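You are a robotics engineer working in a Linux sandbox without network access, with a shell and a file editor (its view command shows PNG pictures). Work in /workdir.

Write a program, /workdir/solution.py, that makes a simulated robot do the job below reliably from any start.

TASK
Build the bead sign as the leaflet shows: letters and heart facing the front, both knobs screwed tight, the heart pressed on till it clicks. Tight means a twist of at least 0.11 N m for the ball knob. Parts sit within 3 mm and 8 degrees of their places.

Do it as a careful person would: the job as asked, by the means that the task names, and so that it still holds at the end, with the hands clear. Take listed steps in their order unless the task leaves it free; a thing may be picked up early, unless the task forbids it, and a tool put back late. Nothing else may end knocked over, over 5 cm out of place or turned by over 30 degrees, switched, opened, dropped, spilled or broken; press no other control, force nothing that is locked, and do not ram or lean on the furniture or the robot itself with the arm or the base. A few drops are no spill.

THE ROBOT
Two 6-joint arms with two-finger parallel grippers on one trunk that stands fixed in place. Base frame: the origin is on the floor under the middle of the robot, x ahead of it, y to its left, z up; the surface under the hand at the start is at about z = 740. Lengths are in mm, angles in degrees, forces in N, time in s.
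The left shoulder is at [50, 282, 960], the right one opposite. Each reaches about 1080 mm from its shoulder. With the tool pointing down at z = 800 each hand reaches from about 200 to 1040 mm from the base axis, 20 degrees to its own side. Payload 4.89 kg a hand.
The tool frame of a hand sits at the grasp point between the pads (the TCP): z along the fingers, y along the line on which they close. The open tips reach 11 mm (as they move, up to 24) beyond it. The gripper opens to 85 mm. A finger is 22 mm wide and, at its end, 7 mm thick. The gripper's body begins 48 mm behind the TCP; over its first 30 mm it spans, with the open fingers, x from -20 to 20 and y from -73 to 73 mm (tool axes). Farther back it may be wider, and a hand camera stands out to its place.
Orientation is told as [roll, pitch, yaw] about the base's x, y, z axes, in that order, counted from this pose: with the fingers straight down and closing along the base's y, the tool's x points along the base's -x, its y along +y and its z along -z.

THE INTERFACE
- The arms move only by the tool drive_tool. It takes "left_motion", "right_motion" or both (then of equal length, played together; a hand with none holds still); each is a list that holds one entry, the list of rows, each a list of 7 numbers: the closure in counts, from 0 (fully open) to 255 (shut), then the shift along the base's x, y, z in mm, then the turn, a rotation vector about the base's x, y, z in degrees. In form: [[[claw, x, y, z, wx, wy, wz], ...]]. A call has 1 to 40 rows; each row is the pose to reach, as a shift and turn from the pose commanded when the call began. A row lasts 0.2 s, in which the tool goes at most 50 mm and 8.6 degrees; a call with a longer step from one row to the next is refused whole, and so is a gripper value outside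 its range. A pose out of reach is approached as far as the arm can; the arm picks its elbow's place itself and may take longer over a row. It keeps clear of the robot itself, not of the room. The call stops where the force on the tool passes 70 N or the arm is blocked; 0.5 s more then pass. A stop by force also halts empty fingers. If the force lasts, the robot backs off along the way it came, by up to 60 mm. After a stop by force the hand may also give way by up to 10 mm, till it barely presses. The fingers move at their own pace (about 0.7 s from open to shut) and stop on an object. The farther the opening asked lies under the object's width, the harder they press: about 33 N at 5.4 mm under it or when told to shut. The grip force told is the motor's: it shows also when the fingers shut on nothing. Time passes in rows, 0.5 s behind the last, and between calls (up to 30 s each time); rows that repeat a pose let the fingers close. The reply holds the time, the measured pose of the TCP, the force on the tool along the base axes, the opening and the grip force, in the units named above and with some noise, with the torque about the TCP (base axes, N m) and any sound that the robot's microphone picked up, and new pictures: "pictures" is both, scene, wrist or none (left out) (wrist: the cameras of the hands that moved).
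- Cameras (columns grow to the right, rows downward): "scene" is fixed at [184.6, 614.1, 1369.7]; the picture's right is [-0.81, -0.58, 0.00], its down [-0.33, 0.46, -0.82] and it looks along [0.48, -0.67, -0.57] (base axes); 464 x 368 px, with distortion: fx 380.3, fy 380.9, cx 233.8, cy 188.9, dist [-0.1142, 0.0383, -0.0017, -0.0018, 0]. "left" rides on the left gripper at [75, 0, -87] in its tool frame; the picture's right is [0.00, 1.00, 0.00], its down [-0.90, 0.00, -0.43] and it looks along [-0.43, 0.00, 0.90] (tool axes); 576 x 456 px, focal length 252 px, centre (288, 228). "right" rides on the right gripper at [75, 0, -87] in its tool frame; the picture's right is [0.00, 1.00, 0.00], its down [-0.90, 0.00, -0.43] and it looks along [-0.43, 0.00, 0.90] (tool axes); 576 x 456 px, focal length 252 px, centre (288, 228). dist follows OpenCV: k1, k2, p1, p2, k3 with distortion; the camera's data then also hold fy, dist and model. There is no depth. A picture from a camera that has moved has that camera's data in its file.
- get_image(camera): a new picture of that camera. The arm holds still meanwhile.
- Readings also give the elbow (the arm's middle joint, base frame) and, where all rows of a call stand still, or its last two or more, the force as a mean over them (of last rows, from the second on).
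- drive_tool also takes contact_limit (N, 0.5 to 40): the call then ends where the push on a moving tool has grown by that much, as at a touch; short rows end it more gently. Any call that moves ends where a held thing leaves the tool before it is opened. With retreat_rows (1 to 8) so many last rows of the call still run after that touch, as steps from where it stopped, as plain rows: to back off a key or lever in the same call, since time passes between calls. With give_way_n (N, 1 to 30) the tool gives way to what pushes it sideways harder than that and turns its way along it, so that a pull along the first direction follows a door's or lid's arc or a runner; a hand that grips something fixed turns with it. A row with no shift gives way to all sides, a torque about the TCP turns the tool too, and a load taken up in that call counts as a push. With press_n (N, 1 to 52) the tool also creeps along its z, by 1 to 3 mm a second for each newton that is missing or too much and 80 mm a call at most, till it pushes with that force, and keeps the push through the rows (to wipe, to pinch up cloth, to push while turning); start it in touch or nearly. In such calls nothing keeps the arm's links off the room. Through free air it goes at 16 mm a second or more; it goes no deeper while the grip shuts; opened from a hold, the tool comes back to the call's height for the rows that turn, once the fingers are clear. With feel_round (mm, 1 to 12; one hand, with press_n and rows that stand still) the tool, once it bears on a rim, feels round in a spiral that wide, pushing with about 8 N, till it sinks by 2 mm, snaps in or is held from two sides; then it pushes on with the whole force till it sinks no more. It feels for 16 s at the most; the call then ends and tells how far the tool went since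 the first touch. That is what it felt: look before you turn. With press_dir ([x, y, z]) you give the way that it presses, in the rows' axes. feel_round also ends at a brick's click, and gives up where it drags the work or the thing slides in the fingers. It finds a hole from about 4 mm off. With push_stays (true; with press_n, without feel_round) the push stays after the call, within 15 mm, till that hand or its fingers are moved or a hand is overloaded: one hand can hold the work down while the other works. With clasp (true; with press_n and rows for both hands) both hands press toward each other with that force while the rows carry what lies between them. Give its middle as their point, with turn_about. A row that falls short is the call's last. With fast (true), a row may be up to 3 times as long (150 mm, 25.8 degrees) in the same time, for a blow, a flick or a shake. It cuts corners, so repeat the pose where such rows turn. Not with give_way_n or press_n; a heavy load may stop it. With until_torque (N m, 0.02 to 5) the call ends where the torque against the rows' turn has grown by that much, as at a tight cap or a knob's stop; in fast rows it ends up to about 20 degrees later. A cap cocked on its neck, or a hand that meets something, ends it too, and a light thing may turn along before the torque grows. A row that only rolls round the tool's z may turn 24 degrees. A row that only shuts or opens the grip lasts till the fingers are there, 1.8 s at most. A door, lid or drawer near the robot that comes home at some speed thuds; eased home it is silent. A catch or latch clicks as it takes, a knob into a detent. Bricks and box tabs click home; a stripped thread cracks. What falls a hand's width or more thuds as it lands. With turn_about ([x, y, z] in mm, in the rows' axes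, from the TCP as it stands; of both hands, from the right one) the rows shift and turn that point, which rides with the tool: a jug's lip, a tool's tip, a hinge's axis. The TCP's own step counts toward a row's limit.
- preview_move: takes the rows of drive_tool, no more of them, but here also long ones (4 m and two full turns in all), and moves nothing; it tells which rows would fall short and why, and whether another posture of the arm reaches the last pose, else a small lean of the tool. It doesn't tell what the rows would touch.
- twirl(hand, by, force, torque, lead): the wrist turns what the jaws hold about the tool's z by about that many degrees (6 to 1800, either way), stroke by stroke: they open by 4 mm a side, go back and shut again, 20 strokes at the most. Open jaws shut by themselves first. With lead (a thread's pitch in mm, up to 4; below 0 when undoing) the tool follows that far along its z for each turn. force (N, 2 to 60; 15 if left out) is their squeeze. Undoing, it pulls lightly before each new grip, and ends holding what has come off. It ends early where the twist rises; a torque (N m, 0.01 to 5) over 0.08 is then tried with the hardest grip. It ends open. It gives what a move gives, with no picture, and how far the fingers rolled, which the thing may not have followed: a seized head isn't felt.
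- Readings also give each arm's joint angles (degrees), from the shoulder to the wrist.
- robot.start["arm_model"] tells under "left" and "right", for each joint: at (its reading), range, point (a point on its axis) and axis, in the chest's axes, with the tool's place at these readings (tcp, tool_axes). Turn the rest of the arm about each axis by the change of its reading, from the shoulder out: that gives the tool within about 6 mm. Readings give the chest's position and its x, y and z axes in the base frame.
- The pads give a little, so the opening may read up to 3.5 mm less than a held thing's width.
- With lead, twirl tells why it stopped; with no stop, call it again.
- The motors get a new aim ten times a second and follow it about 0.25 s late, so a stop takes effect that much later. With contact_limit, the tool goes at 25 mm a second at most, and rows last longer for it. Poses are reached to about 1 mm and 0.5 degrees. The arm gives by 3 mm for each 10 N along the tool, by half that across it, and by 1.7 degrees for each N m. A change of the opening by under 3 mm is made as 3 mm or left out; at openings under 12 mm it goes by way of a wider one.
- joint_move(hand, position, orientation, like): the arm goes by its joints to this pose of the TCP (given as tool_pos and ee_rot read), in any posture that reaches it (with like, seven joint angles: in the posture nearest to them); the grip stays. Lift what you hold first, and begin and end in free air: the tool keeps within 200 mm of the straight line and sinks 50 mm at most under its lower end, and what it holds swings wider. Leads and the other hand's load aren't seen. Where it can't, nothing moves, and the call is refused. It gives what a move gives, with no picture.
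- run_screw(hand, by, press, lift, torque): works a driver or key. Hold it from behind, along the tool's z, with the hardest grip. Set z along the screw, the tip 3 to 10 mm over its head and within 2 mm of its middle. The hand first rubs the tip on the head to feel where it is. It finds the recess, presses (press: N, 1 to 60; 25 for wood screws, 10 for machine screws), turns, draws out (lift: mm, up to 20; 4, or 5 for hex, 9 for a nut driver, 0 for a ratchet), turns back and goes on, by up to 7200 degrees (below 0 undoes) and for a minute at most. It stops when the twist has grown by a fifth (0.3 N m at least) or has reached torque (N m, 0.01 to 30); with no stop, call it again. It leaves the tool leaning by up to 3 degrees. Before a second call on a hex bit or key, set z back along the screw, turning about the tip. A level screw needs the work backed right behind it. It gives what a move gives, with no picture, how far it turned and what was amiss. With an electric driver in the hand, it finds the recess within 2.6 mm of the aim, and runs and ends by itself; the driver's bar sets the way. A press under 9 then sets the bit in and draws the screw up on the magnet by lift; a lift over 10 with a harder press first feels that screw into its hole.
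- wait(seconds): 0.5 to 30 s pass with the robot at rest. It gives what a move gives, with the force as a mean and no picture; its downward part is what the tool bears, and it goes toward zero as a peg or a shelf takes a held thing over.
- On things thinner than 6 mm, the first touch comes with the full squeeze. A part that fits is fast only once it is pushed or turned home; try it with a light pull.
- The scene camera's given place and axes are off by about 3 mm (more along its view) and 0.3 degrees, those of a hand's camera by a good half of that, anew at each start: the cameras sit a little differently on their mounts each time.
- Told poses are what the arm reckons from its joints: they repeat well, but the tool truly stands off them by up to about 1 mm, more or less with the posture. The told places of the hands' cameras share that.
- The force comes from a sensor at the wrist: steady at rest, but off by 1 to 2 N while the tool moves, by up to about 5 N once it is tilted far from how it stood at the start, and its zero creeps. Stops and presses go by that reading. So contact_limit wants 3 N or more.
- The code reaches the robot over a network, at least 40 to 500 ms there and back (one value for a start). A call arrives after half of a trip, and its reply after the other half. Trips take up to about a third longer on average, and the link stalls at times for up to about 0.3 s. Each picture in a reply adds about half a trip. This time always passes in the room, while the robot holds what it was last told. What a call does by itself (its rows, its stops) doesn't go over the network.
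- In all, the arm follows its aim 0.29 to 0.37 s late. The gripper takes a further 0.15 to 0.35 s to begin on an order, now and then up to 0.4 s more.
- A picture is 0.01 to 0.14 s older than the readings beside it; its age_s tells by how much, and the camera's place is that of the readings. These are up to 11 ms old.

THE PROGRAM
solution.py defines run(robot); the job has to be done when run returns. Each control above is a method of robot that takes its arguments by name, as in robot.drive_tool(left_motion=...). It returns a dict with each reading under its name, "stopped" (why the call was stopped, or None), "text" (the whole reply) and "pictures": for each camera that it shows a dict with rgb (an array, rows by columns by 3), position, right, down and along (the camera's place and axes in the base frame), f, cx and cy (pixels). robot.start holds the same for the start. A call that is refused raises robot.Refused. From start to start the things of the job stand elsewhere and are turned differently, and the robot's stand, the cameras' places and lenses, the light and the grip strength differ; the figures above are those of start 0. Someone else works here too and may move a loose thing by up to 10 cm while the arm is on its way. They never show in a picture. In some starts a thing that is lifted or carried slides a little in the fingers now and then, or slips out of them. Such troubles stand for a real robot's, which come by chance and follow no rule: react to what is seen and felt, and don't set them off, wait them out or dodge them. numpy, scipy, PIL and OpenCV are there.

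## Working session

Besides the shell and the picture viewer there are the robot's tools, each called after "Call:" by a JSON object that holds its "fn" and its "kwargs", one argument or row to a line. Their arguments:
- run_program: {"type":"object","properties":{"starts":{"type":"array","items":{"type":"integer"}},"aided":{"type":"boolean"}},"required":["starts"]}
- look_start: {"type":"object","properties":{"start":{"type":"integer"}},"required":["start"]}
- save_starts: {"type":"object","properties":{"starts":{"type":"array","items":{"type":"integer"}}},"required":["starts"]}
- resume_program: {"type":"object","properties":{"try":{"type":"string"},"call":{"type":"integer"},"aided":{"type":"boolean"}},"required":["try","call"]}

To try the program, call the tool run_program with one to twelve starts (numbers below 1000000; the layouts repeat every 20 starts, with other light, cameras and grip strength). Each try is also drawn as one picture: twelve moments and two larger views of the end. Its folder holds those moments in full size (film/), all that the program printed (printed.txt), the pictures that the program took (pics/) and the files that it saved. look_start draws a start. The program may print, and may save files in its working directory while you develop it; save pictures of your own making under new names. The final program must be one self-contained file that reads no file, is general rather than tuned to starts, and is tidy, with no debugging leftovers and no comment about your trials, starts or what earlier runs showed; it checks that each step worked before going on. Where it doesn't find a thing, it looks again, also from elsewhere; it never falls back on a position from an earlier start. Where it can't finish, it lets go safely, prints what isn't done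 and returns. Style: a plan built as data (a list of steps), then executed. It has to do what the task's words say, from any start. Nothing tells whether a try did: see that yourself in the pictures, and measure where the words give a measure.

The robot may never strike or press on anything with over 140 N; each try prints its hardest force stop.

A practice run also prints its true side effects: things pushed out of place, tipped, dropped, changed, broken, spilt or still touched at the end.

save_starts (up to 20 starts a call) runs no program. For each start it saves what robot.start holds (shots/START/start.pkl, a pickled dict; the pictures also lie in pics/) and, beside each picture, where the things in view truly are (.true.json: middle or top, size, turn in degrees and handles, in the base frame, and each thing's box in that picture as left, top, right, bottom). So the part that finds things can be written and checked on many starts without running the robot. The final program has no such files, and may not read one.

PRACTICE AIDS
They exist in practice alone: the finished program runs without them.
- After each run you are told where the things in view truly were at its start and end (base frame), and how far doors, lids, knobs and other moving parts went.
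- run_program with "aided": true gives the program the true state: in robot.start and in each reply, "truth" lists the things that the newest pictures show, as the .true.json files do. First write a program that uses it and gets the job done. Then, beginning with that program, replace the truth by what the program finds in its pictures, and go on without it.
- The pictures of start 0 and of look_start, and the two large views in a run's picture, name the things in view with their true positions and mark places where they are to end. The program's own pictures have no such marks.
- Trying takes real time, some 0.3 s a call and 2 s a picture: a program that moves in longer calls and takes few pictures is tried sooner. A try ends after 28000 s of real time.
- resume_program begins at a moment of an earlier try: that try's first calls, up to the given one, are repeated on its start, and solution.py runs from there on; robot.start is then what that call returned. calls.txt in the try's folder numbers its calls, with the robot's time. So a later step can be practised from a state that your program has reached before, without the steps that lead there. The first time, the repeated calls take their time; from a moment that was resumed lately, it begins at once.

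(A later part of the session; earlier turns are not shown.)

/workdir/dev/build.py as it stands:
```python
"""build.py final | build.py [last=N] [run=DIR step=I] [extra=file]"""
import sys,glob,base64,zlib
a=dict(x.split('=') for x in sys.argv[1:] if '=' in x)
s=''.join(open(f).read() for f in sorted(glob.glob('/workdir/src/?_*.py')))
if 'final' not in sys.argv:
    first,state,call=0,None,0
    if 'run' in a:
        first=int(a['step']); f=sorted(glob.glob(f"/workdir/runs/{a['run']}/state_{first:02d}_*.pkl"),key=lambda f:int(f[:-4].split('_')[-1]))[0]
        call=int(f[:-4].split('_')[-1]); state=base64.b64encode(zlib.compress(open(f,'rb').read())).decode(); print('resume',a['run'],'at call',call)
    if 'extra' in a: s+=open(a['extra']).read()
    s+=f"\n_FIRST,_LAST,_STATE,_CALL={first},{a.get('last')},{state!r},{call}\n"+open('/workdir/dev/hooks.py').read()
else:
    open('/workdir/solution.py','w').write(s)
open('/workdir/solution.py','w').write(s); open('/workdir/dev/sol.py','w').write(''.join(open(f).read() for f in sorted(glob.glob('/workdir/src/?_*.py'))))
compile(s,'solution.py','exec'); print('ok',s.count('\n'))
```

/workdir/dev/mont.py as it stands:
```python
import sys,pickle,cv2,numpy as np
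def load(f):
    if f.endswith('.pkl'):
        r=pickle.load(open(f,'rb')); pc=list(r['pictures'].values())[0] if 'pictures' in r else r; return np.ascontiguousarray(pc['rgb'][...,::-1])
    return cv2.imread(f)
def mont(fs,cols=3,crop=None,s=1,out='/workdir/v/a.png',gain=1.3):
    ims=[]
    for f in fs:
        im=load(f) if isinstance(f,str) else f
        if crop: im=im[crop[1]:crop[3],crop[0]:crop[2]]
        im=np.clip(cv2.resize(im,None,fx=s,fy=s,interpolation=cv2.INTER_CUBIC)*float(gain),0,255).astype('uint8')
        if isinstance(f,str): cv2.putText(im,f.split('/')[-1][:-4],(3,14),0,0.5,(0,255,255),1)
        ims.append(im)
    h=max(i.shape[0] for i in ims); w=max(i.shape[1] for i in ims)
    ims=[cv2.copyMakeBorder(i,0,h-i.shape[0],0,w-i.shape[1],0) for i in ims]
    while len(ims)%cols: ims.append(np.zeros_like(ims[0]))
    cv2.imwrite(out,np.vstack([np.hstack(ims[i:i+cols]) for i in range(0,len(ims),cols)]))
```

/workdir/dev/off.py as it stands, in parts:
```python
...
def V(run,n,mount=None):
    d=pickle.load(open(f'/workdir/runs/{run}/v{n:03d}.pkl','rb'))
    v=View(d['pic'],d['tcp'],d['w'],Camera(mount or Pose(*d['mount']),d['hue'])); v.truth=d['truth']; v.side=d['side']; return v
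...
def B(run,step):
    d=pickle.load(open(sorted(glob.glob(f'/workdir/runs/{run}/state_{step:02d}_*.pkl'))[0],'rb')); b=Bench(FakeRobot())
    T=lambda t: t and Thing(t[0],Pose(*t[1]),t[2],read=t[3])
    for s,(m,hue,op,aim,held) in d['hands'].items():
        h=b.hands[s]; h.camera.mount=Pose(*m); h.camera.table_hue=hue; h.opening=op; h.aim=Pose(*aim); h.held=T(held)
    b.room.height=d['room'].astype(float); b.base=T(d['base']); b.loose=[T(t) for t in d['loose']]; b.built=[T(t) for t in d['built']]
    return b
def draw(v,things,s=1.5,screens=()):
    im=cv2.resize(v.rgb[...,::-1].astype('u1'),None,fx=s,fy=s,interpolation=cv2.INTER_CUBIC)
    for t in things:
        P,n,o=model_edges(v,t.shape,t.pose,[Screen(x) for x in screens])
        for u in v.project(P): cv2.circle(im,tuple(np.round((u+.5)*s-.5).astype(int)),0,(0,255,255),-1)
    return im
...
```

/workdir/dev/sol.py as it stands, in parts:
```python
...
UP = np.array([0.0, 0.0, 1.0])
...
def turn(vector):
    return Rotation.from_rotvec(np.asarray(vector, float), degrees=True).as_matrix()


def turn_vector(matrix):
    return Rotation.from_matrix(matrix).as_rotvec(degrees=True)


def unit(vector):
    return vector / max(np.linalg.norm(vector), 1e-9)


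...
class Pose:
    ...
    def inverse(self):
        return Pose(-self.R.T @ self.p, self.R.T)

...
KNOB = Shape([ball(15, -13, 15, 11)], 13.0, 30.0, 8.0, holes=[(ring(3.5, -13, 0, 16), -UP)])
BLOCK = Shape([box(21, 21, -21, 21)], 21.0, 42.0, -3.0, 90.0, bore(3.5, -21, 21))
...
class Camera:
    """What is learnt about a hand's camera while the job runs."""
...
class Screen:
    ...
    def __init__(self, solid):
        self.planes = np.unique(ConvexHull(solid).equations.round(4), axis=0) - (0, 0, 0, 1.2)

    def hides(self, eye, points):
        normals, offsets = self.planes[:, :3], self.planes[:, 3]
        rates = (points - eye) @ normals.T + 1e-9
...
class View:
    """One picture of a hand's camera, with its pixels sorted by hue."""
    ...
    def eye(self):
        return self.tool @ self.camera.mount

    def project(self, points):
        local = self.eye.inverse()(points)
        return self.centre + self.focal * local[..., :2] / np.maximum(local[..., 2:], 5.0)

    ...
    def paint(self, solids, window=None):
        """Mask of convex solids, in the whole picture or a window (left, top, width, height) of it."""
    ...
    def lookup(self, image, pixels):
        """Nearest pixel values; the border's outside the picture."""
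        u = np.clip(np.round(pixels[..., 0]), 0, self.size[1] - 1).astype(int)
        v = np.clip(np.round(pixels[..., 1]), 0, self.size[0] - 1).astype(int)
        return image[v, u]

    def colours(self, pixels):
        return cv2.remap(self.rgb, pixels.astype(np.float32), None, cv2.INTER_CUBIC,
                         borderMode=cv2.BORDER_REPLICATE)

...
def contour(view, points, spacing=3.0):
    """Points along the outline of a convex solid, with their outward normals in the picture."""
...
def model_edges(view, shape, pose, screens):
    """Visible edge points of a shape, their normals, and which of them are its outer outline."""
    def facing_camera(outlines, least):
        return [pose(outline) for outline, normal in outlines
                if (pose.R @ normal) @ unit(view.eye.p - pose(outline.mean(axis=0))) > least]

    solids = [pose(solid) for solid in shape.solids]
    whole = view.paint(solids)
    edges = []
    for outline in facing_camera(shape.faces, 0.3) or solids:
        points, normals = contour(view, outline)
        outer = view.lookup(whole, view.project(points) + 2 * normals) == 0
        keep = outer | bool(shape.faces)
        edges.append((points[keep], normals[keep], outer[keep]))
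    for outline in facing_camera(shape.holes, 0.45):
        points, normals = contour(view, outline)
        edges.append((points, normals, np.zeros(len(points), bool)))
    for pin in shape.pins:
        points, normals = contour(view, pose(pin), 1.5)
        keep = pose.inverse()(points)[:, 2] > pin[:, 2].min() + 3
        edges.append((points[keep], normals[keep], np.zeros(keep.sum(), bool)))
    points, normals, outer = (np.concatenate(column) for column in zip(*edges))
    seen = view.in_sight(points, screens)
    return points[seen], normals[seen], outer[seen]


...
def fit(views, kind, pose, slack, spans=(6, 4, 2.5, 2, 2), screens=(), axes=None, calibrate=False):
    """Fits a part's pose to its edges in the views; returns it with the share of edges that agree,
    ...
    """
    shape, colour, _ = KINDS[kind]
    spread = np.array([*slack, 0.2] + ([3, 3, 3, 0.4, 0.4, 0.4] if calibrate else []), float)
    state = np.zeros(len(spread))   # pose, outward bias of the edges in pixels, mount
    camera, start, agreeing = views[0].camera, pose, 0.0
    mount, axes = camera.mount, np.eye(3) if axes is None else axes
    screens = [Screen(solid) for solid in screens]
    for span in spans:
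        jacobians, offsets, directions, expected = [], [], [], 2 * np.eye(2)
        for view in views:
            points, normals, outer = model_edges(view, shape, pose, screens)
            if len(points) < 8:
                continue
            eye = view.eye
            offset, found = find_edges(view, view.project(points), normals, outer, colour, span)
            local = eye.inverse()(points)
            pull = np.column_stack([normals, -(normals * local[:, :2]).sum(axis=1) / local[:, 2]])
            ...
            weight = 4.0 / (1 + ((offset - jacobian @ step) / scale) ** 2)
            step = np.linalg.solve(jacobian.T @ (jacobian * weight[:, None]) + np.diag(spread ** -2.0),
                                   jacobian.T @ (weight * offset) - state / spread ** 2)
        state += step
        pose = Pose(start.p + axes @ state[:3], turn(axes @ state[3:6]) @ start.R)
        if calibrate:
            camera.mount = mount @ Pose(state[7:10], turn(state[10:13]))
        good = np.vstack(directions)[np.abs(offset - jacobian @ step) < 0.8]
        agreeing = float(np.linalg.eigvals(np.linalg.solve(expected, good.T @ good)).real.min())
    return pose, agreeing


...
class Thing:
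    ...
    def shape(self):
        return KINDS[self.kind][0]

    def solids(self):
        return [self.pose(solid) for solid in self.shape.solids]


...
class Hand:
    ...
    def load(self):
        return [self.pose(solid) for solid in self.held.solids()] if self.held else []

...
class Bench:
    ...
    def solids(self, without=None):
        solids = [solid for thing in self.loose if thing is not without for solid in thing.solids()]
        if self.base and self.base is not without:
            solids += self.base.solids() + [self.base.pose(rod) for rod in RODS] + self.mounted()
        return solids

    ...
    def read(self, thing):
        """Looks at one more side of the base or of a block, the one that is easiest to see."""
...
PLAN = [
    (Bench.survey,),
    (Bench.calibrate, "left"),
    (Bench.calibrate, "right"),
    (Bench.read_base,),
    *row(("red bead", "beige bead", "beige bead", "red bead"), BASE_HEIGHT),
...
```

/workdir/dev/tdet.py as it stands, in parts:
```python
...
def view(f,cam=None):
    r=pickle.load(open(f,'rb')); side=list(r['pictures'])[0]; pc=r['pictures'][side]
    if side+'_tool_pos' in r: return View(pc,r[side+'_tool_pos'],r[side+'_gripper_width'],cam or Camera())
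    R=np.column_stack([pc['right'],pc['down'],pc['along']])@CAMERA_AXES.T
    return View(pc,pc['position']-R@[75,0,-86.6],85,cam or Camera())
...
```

View /workdir/v/a.png

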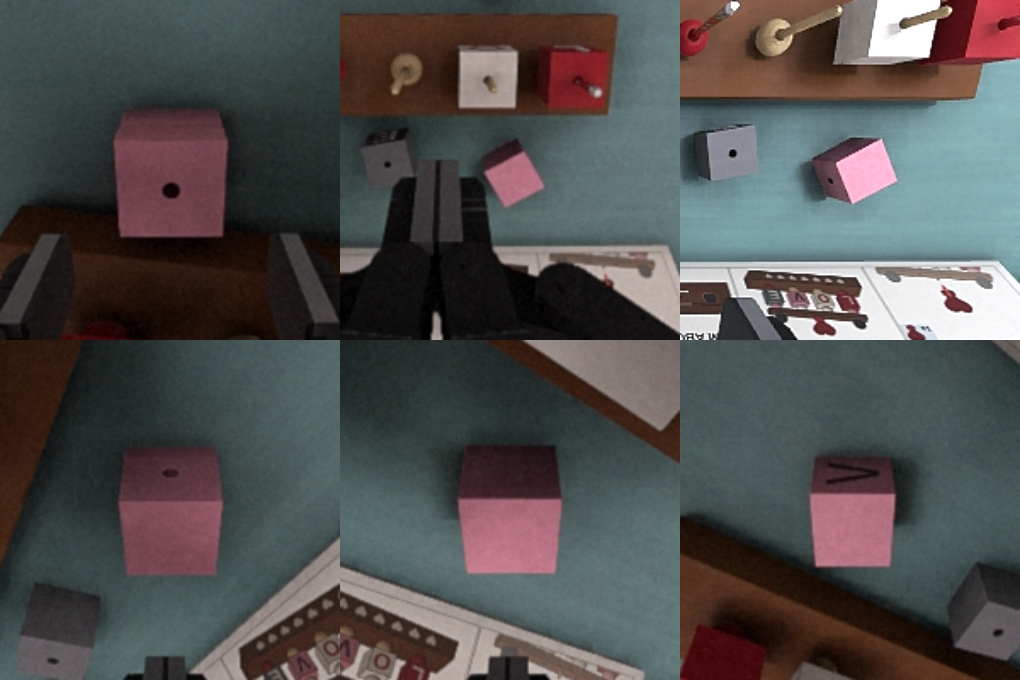

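```bash
cd /workdir
python3 - <<'E'
p='/workdir/src/a_vision.py'; s=open(p).read()
a=s.index('    solids = [pose(solid) for solid in shape.solids]\n    whole'); b=s.index('    for outline in facing_camera(shape.holes')
s=s[:a]+'''    solids = [pose(solid) for solid in shape.solids]
    inside = cv2.distanceTransform(view.paint(solids), cv2.DIST_L2, 3)
    edges = []
    for outline in solids:
        points, normals = contour(view, outline)
        keep = view.lookup(inside, view.project(points) + 2 * normals) == 0
        edges.append((points[keep], normals[keep], np.ones(keep.sum(), bool)))
    for outline in facing_camera(shape.faces, 0.3):
        points, normals = contour(view, outline)
        keep = view.lookup(inside, view.project(points)) > 7
        edges.append((points[keep], normals[keep], np.zeros(keep.sum(), bool)))
'''+s[b:]
s=s.replace('''        self.planes = np.unique(ConvexHull(solid).equations.round(4), axis=0) - (0, 0, 0, 1.2)

    def hides(self, eye, points):
''','''        self.solid, self.middle = solid, solid.mean(axis=0)
        self.radius = np.linalg.norm(solid - self.middle, axis=1).max() + 2

    @functools.cached_property
    def planes(self):
        return np.unique(ConvexHull(self.solid).equations.round(4), axis=0) - (0, 0, 0, 1.2)

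    def hides(self, eye, points):
        passing = np.linalg.norm(np.cross(points - eye, self.middle - eye), axis=1)
        if not np.any(passing < self.radius * np.linalg.norm(points - eye, axis=1)):
            return np.zeros(len(points), bool)
''')
open(p,'w').write(s)
E
cp dev/sol.py dev/sol_old.py; python3 dev/build.py; cat > dev/tbase.py <<'E'
import sys,pickle,glob,re,importlib; sys.path.insert(0,'/workdir/dev')
import numpy as np
np.set_printoptions(precision=2,suppress=True,linewidth=170)
def cases(M,runs):
    for run in runs:
        st=sorted(glob.glob(run+'/state_*'),key=lambda f:int(f[:-4].split('_')[-1])); S={int(f.split('_')[-2]):pickle.load(open(f,'rb')) for f in st[::-1]}
        if 4 not in S: continue
        ref=M.Pose(*S[4]['base'][1]); F=pickle.load(open(run+'/fits.pkl','rb')); step=None
        for l in open(run+'/log.txt'):
            m=re.match(r'== step (\d+)',l)
            if m: step=int(m[1])
            m=re.search(r'fit\[sight_load\] (.*) v(\d+)',l)
            if m and m[1]!='heart':
                n=int(m[2]); d=pickle.load(open(f'{run}/v{n:03d}.pkl','rb')); v=M.View(d['pic'],d['tcp'],d['w'],M.Camera(M.Pose(*d['mount']),d['hue']))
                held=[M.Thing(k,M.Pose(p,R)) for a,k,p,R,w in F if a==n and w=='sight_load'][-1]
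                scr=[ref(s) for t in S[step]['built'] for s in M.Thing(t[0],M.Pose(*t[1])).solids()]+held.solids()
                yield run[-9:],n,step,v,ref,scr,M.PLAN[step][1],held,d
if __name__=='__main__':
    import sol,sol_old
    runs=sorted(glob.glob('/workdir/runs/019_*'))
    for name,M,slack,spans in [('old',sol_old,(1.5,1.5,1,.15,.15,1),(3,2.5,2,2)),('new',sol,(1.5,1.5,1,.15,.15,1),(3,2.5,2,2)),('tight',sol,(1.5,1.5,.1,.03,.03,1),(3,2.5,2,2))]:
        R=[];N=[]
        for run,n,step,v,ref,scr,seat,held,d in cases(M,runs):
            p,ag=M.fit([v],'base',ref,slack,spans,screens=scr); tip=np.array([seat.x,0,seat.tip])
            e=(p(tip)-ref(tip))@v.tool.R; R.append([*e,ag]); N.append(f'{run[-1]}/{n}/s{step}')
        R=np.array(R); print(name,len(R),'med',np.median(R,0),'sd',R.std(0),'agmin',np.sort(R[:,3])[:6])
        print('   ',[(N[i],R[i].round(1).tolist()) for i in np.argsort(-np.hypot(R[:,0],R[:,1]))[:6]])
E
python3 dev/tbase.py
```

```text
ok 1506
old 78 med [-0.   -0.05  0.02  0.82] sd [0.92 0.46 0.84 0.1 ] agmin [0.51 0.54 0.55 0.57 0.59 0.61]
    [('1/60/s12', [3.5, 1.6, -2.1, 0.6]), ('1/58/s12', [3.3, 1.6, -1.9, 0.8]), ('5/44/s11', [2.1, 0.0, 0.8, 0.6]), ('5/35/s8', [1.7, -0.8, 0.2, 0.8]), ('5/41/s10', [-1.7, 0.0, -0.3, 0.9]), ('2/45/s11', [1.6, -0.4, -1.0, 0.7])]
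new 78 med [-0.08 -0.05  0.03  0.84] sd [0.73 0.45 0.73 0.1 ] agmin [0.51 0.54 0.55 0.57 0.59 0.61]
    [('5/44/s11', [2.1, 0.0, 0.8, 0.6]), ('1/60/s12', [-0.7, 1.7, -0.5, 0.9]), ('5/41/s10', [-1.7, 0.0, -0.3, 0.9]), ('1/58/s12', [-0.8, 1.5, 0.1, 0.9]), ('4/44/s11', [-1.7, -0.0, 1.2, 0.9]), ('2/51/s13', [1.6, 0.0, -2.4, 0.6])]
tight 78 med [-0.07 -0.1   0.    0.81] sd [0.65 0.46 0.02 0.11] agmin [0.25 0.52 0.53 0.55 0.55 0.58]
    [('1/60/s12', [-1.1, 1.7, -0.0, 0.9]), ('5/41/s10', [-1.9, -0.0, 0.0, 0.8]), ('5/35/s8', [1.6, -0.7, 0.0, 0.8]), ('5/44/s11', [1.7, 0.1, 0.0, 0.2]), ('1/58/s12', [-0.7, 1.5, 0.0, 0.9]), ('1/63/s12', [-0.9, 1.4, -0.0, 0.9])]
```

```bash
cd /workdir && python3 - <<'E'
import sys; sys.path.insert(0,'dev')
from off import *
import sol,tbase
ims=[];A=[]
for run,n,step,v,ref,scr,seat,held,d in tbase.cases(sol,['runs/019_start5','runs/019_start2','runs/019_start4']):
    p,ag=fit([v],'base',ref,(1.5,1.5,.5,.1,.1,1),(3,2.5,2,2),screens=scr)
    if ag<.68: A.append((run[-1],n,seat.kind,round(ag,2)))
    if (run[-1],n) in (('5',44),('2',51),('5',35),('2',69)):
        im=draw(v,[Thing('base',p)],2,scr)[:720,280:880].copy(); cv2.putText(im,f'{n} {ag:.2f}',(3,14),0,.5,(0,255,255)); ims.append(im)
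print(A); mont(ims,2,gain=1.2)
E
```

```text
[('5', 44, 'E block', 0.18), ('5', 55, 'white bead', 0.64), ('5', 58, 'pink bead', 0.64), ('5', 61, 'rail', 0.64), ('2', 36, 'L block', 0.55), ('2', 69, 'rail', 0.63), ('2', 74, 'rail', 0.54), ('4', 50, 'white bead', 0.67)]
```

View /workdir/v/a.png

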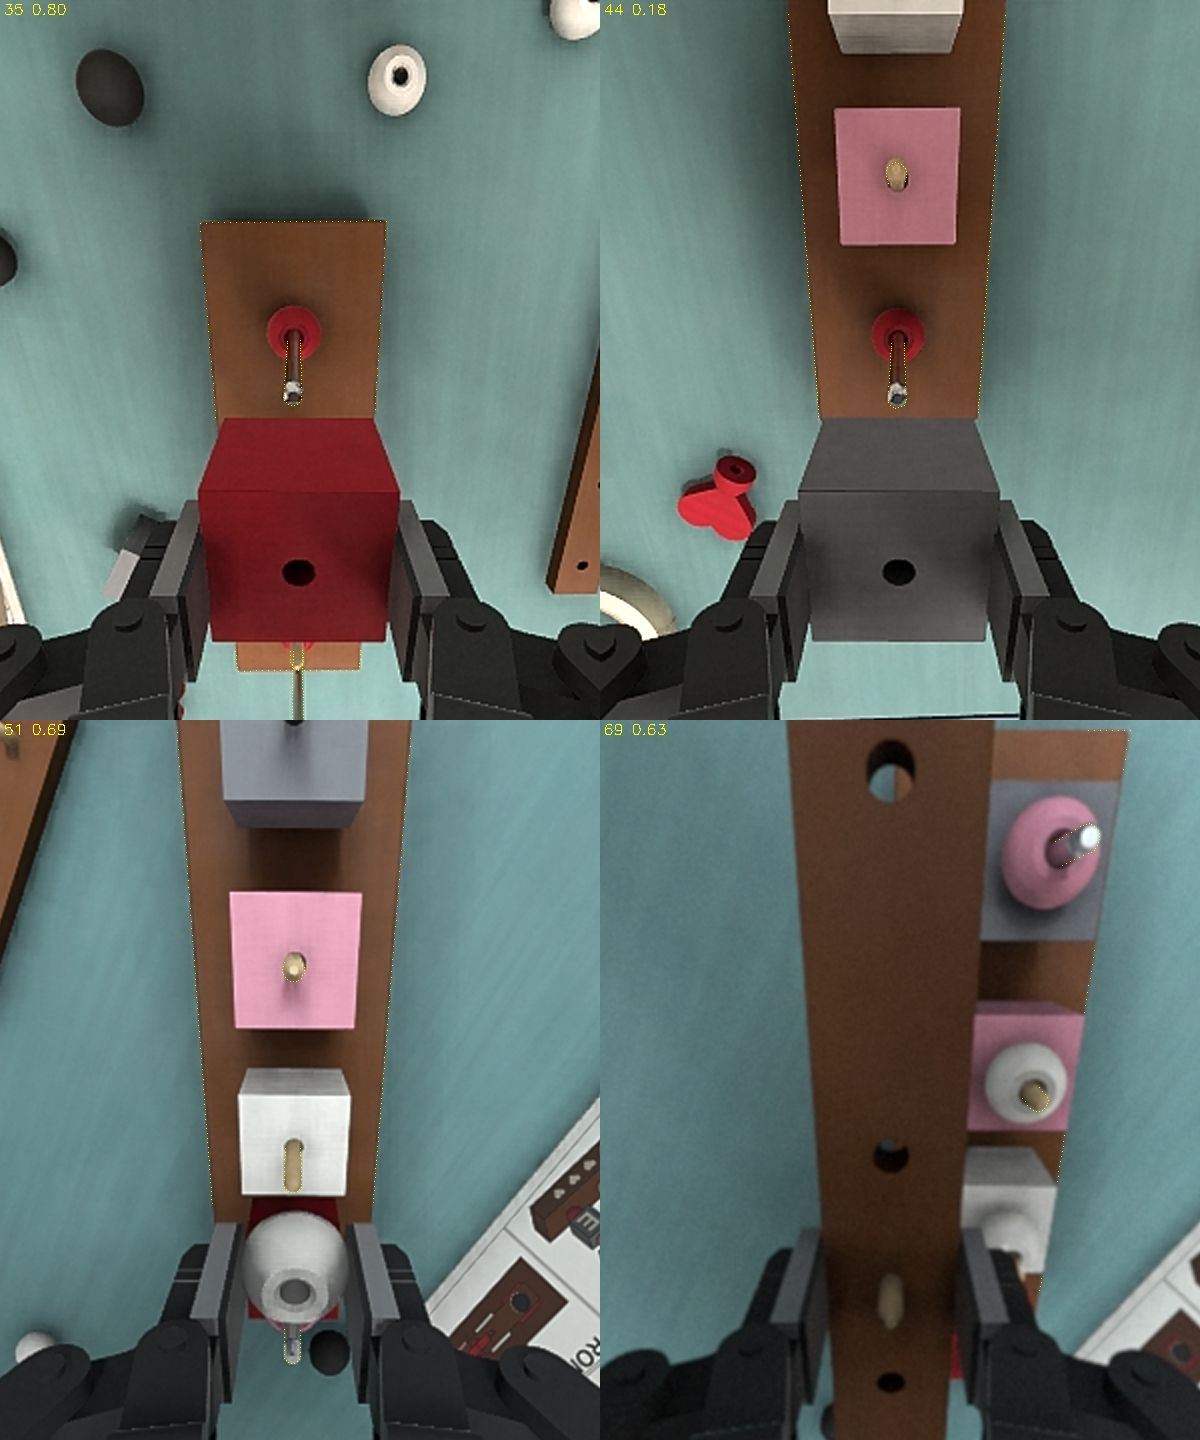

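```bash
cd /workdir && cat > dev/ttap.py <<'E'
import sys,re,glob,pickle; sys.path.insert(0,'/workdir/dev')
from off import *
for run in sorted(glob.glob(f'/workdir/runs/{sys.argv[1]}_*')):
    try: ref=B(run.split('/')[-1],4).base.pose
    except Exception: continue
    out=[];T=[];step=0
    def flush():
        if T and 4<=step<=19 and len(T)<12:
            s=PLAN[step][1]; f=lambda q:(ref.inverse()([*q,0])[:2]-[s.x,0]).round(1).tolist()
            out.append(f"{s.kind[:1] if 'block' in s.kind else s.kind[:2]}{len(T)}:{f(T[0])}"+(f">{f(T[-1])}" if len(T)>1 else ''))
    for l in open(run+'/log.txt'):
        m=re.match(r'== step (\d+)',l)
        if m: flush(); T=[]; step=int(m[1])
        m=re.search(r'TAP .*\[ *([-\d.]+) +([-\d.]+) *\]',l)
        if m and not (step in(17,18) and T==[] and not (skip:=globals().get('skip')) ): T.append((float(m[1]),float(m[2]))); skip=False
        elif m: skip=True
    flush(); print(run.split('start')[-1],' '.join(out).replace(', ',','))
E
python3 dev/ttap.py 019
```

```text
1 re1:[-1.5,2.0] be1:[-1.2,1.2] be3:[-2.0,1.3]>[-0.7,1.3] re5:[-1.9,1.5]>[-0.3,0.8] L1:[-1.1,1.7] O1:[-0.3,1.0] V1:[-1.1,1.4] E1:[-1.2,1.0]
2 re1:[-1.0,-0.3] be1:[-1.0,-0.3] be1:[-1.2,0.3] re1:[-0.7,-0.2] L1:[-1.2,-0.6] O1:[0.1,-0.3] V1:[-0.3,-0.3] E8:[1.2,0.0]>[-0.8,0.5] pi4:[-0.0,-1.1]>[-1.8,-0.2] wh9:[0.6,-0.2]>[-0.3,-0.2] wh7:[-0.6,-0.3]>[-1.5,-0.4]
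3 re1:[-2.0,2.6] be1:[-2.0,2.0] be1:[-2.4,2.0] re1:[-2.9,3.0] L2:[-2.5,3.0]>[-1.2,3.4] O1:[-0.7,2.8]
4 re1:[-1.4,0.5] be1:[-1.2,0.5] be1:[-1.8,1.0] re1:[-2.0,0.9] L1:[-1.2,0.4] O1:[-1.1,0.8] V1:[-0.7,-0.0] E1:[-1.9,0.5] pi1:[-1.6,0.5] wh1:[-1.6,0.7] wh1:[-1.7,0.5] pi1:[-2.1,1.0] ra1:[-1.2,0.7] kn1:[-1.0,-0.0] kn1:[-1.9,0.1] he1:[-1.8,-1.3]
5 re1:[-0.0,-1.8] be1:[-0.5,-0.9] be8:[-0.6,-0.9]>[-1.2,-0.1] re5:[-1.7,-0.3]>[0.0,-0.2] L1:[-2.6,-1.4] O1:[-2.1,-1.3] V1:[-3.1,-0.9] E2:[-3.0,-0.7]>[-2.4,-0.5] pi1:[-0.4,-1.6] wh6:[-1.5,-1.0]>[-0.2,-1.1] wh1:[-0.7,-0.7] pi1:[-0.6,-0.2] ra1:[-1.9,-0.8] kn1:[-1.3,-1.6] kn1:[-1.6,-0.1] he1:[-3.1,1.7]
6 re1:[-0.1,2.2] be1:[0.3,2.0] be1:[-0.4,1.9] re1:[-1.2,1.8] L6:[-1.0,1.9]>[0.6,1.4] O1:[0.1,1.5] V1:[0.0,1.9]
```

```bash
cd /workdir && sed -i 's/ref.inverse()(\[\*q,0\])/ref.inverse()([*q,880])/' dev/ttap.py && python3 - <<'E'
p='/workdir/src/a_vision.py'; s=open(p).read()
s=s.replace("[], [], [], 2 * np.eye(2)","[], [], [], np.zeros((2, 2))")
s=s.replace('''        agreeing = float(np.linalg.eigvals(np.linalg.solve(expected, good.T @ good)).real.min())
''','''        padding, overall = 15 * np.eye(2), len(good) / np.trace(expected)
        agreeing = float(np.linalg.eigvals(np.linalg.solve(expected + padding, good.T @ good + overall * padding)).real.min())
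''')
open(p,'w').write(s)
E
python3 dev/build.py; cat > dev/tload.py <<'E'
import sys,re; sys.path.insert(0,'/workdir/dev')
from off import *
import sol,tbase
R={}
for run in sorted(glob.glob(f'/workdir/runs/{sys.argv[1]}_*')):
  log=open(run+'/log.txt').read()
  for r,n,step,v,ref,scr,seat,held,d in tbase.cases(sol,[run]):
    m=re.search(r'(?:TRUE held .* d(\[.*\]) tilt (\d+).*\n)?.*sight_load\] .* v%d ag \S+ d(\[.*?\]) w(\[.*?\])'%n,log)
    dd,w=np.array(eval(m[3])),np.array(eval(m[4])); A=v.tool.R
    nom=Pose(held.pose.p-A@dd,turn(A@w).T@held.pose.R); sh=held.shape
    t,a1=fit([v],held.kind,nom,(2,.5,.25,.3,.5,.3),(4,3,2,2),axes=A)
    k=0.01 if sh is KNOB else 6
    l,a2=fit([v],held.kind,nom,(4,2,4,k,k,k if sh.period else .01),(14,9,6,4,3,2,2),axes=A)
    e=[*((l.p-nom.p)@A),*(turn_vector(l.R@nom.R.T)@A),a1,a2]
    slid=m[1] and (abs(eval(m[1])[2])>2.2 or int(m[2])>2)
    if slid or abs(e[2])>2.5 or np.linalg.norm(e[3:6])>3.5 or a1<.55: print(r[-1],n,held.kind,m[1],m[2],np.array(e))
    if not slid: R.setdefault(held.kind if sh is not BLOCK else 'block',[]).append(e)
for k,e in R.items(): print(k,len(e),np.median(e,0),np.std(e,0)[:6])
E
python3 dev/tload.py 019
```

```text
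ok 1507
1 45 E block [0.1, 0.1, 6.5] 0 [ 0.15  0.11  6.39  0.04 -0.12 -0.25  0.34  0.95]
1 47 E block [1.0, -0.2, 6.4] 0 [ 0.16  0.11  6.35 -0.02 -0.1  -0.25  0.45  0.9 ]
1 53 pink bead [2.5, -0.5, 1.5] 10 [  2.24   0.04   1.49 -16.53  12.59   0.     0.74   0.77]
1 55 pink bead [0.0, -0.6, -0.9] 11 [-0.53 -0.07 -0.66  8.39 -6.49 -0.    0.76  1.  ]
2 54 white bead [0.2, -0.3, 0.2] 0 [ 12.27   0.64 -15.07  -2.56   7.1   -0.     0.71   0.43]
2 57 pink bead [0.3, 0.5, -0.3] 0 [ 14.63  -0.42 -15.56   0.07  13.47  -0.     0.81   0.6 ]
2 59 pink bead [0.8, -0.0, -0.2] 0 [ 13.39  -0.02 -14.06  -0.23  11.64  -0.     0.83   0.54]
2 62 pink bead [0.2, -0.2, 0.3] 0 [ 11.33  -0.31 -12.27  -0.83  10.57  -0.     0.8    0.59]
2 64 pink bead [1.1, 0.7, -1.0] 1 [ 11.89  -0.1  -12.65  -0.17   9.69  -0.     0.74   0.46]
3 32 red bead [1.0, -0.7, -1.8] 5 [-0.32 -0.01 -0.37 -4.76 -0.01 -0.    0.72  0.94]
4 53 white bead [0.9, -0.2, 0.4] 0 [ 14.46   0.76 -16.94  -0.71   8.53  -0.     0.75   0.52]
4 56 pink bead [1.4, -0.0, -0.2] 0 [ 13.8    0.66 -15.25  -0.43   8.98   0.     0.8    0.55]
4 62 knob [-0.3, 0.2, 0.3] 0 [ 3.5   0.06 -4.45  0.    0.   -0.    0.67  0.91]
4 64 knob [-0.1, 0.4, -0.1] 0 [ 3.39  0.05 -4.52 -0.    0.    0.    0.67  0.86]
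5 64 knob [1.4, 0.0, -0.2] 0 [ 3.48  0.16 -4.79  0.    0.   -0.    0.58  0.79]
5 66 knob [0.8, -0.2, 0.8] 0 [ 3.41  0.17 -4.49  0.    0.   -0.    0.64  0.76]
red bead 11 [-0.67  0.07  0.23 -0.08  0.21  0.    1.    1.  ] [0.37 0.1  0.48 0.21 0.86 0.  ]
beige bead 12 [ 0.29  0.06 -0.79  0.06  0.49 -0.    0.87  0.87] [0.49 0.07 0.62 0.48 0.84 0.  ]
block 21 [-0.22  0.06 -0.06 -0.05  0.11 -0.08  0.95  0.95] [0.32 0.16 0.54 0.21 0.44 0.29]
pink bead 12 [ 0.49 -0.02 -1.02  0.02  1.45 -0.    0.82  0.83] [6.82 0.26 7.15 0.57 5.98 0.  ]
white bead 6 [ 1.1   0.2  -1.78  0.03  0.19  0.    0.87  0.9 ] [5.95 0.3  6.84 1.06 3.95 0.  ]
rail 7 [ 0.22 -0.   -0.26 -0.11  0.01  0.    0.8   0.81] [0.16 0.13 0.22 0.32 0.14 0.1 ]
knob 4 [ 3.45  0.11 -4.5   0.    0.   -0.    0.66  0.83] [0.05 0.05 0.13 0.   0.   0.  ]
```

```bash
cd /workdir && python3 - <<'E'
import sys; sys.path.insert(0,'/workdir/dev')
from off import *
ims=[]
for run,st in (('017_start0',19),('019_start4',19)):
    F=pickle.load(open(f'/workdir/runs/{run}/fits.pkl','rb')); b=B(run,st)
    n=4 if run[2]=='7' else [m for m,k,p,R,w in F if k=='crown'][0]
    v=V(run,n); p,ag=fit([v],'crown',b.base.pose@Pose([0,0,132]),(2,2,1.5,.1,.1,.7))
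    for x in (-99,99):
        c=p([x,0,20]); ray=unit((c-v.eye.p)*(1,1,0)); side=np.cross(ray,UP)
        a,z=np.meshgrid(np.arange(-20,20,1/8),np.arange(18,-18,-1/8))
        im=v.colours(v.project(c+a[...,None]*side+z[...,None]*UP))[...,::-1]; im=np.ascontiguousarray((255*(np.clip(im,0,255)/255)**.6).astype('u1'))
        cv2.circle(im,(160,144),120,(0,255,255),1); cv2.line(im,(0,248),(320,248),(0,255,0),1); ims.append(im); print(v.eye.p[2]-c[2])
mont(ims,4,gain=1)
E
```

```text
6.957242930728285
6.259833164521183
27.13750451948738
26.673795742640436
```

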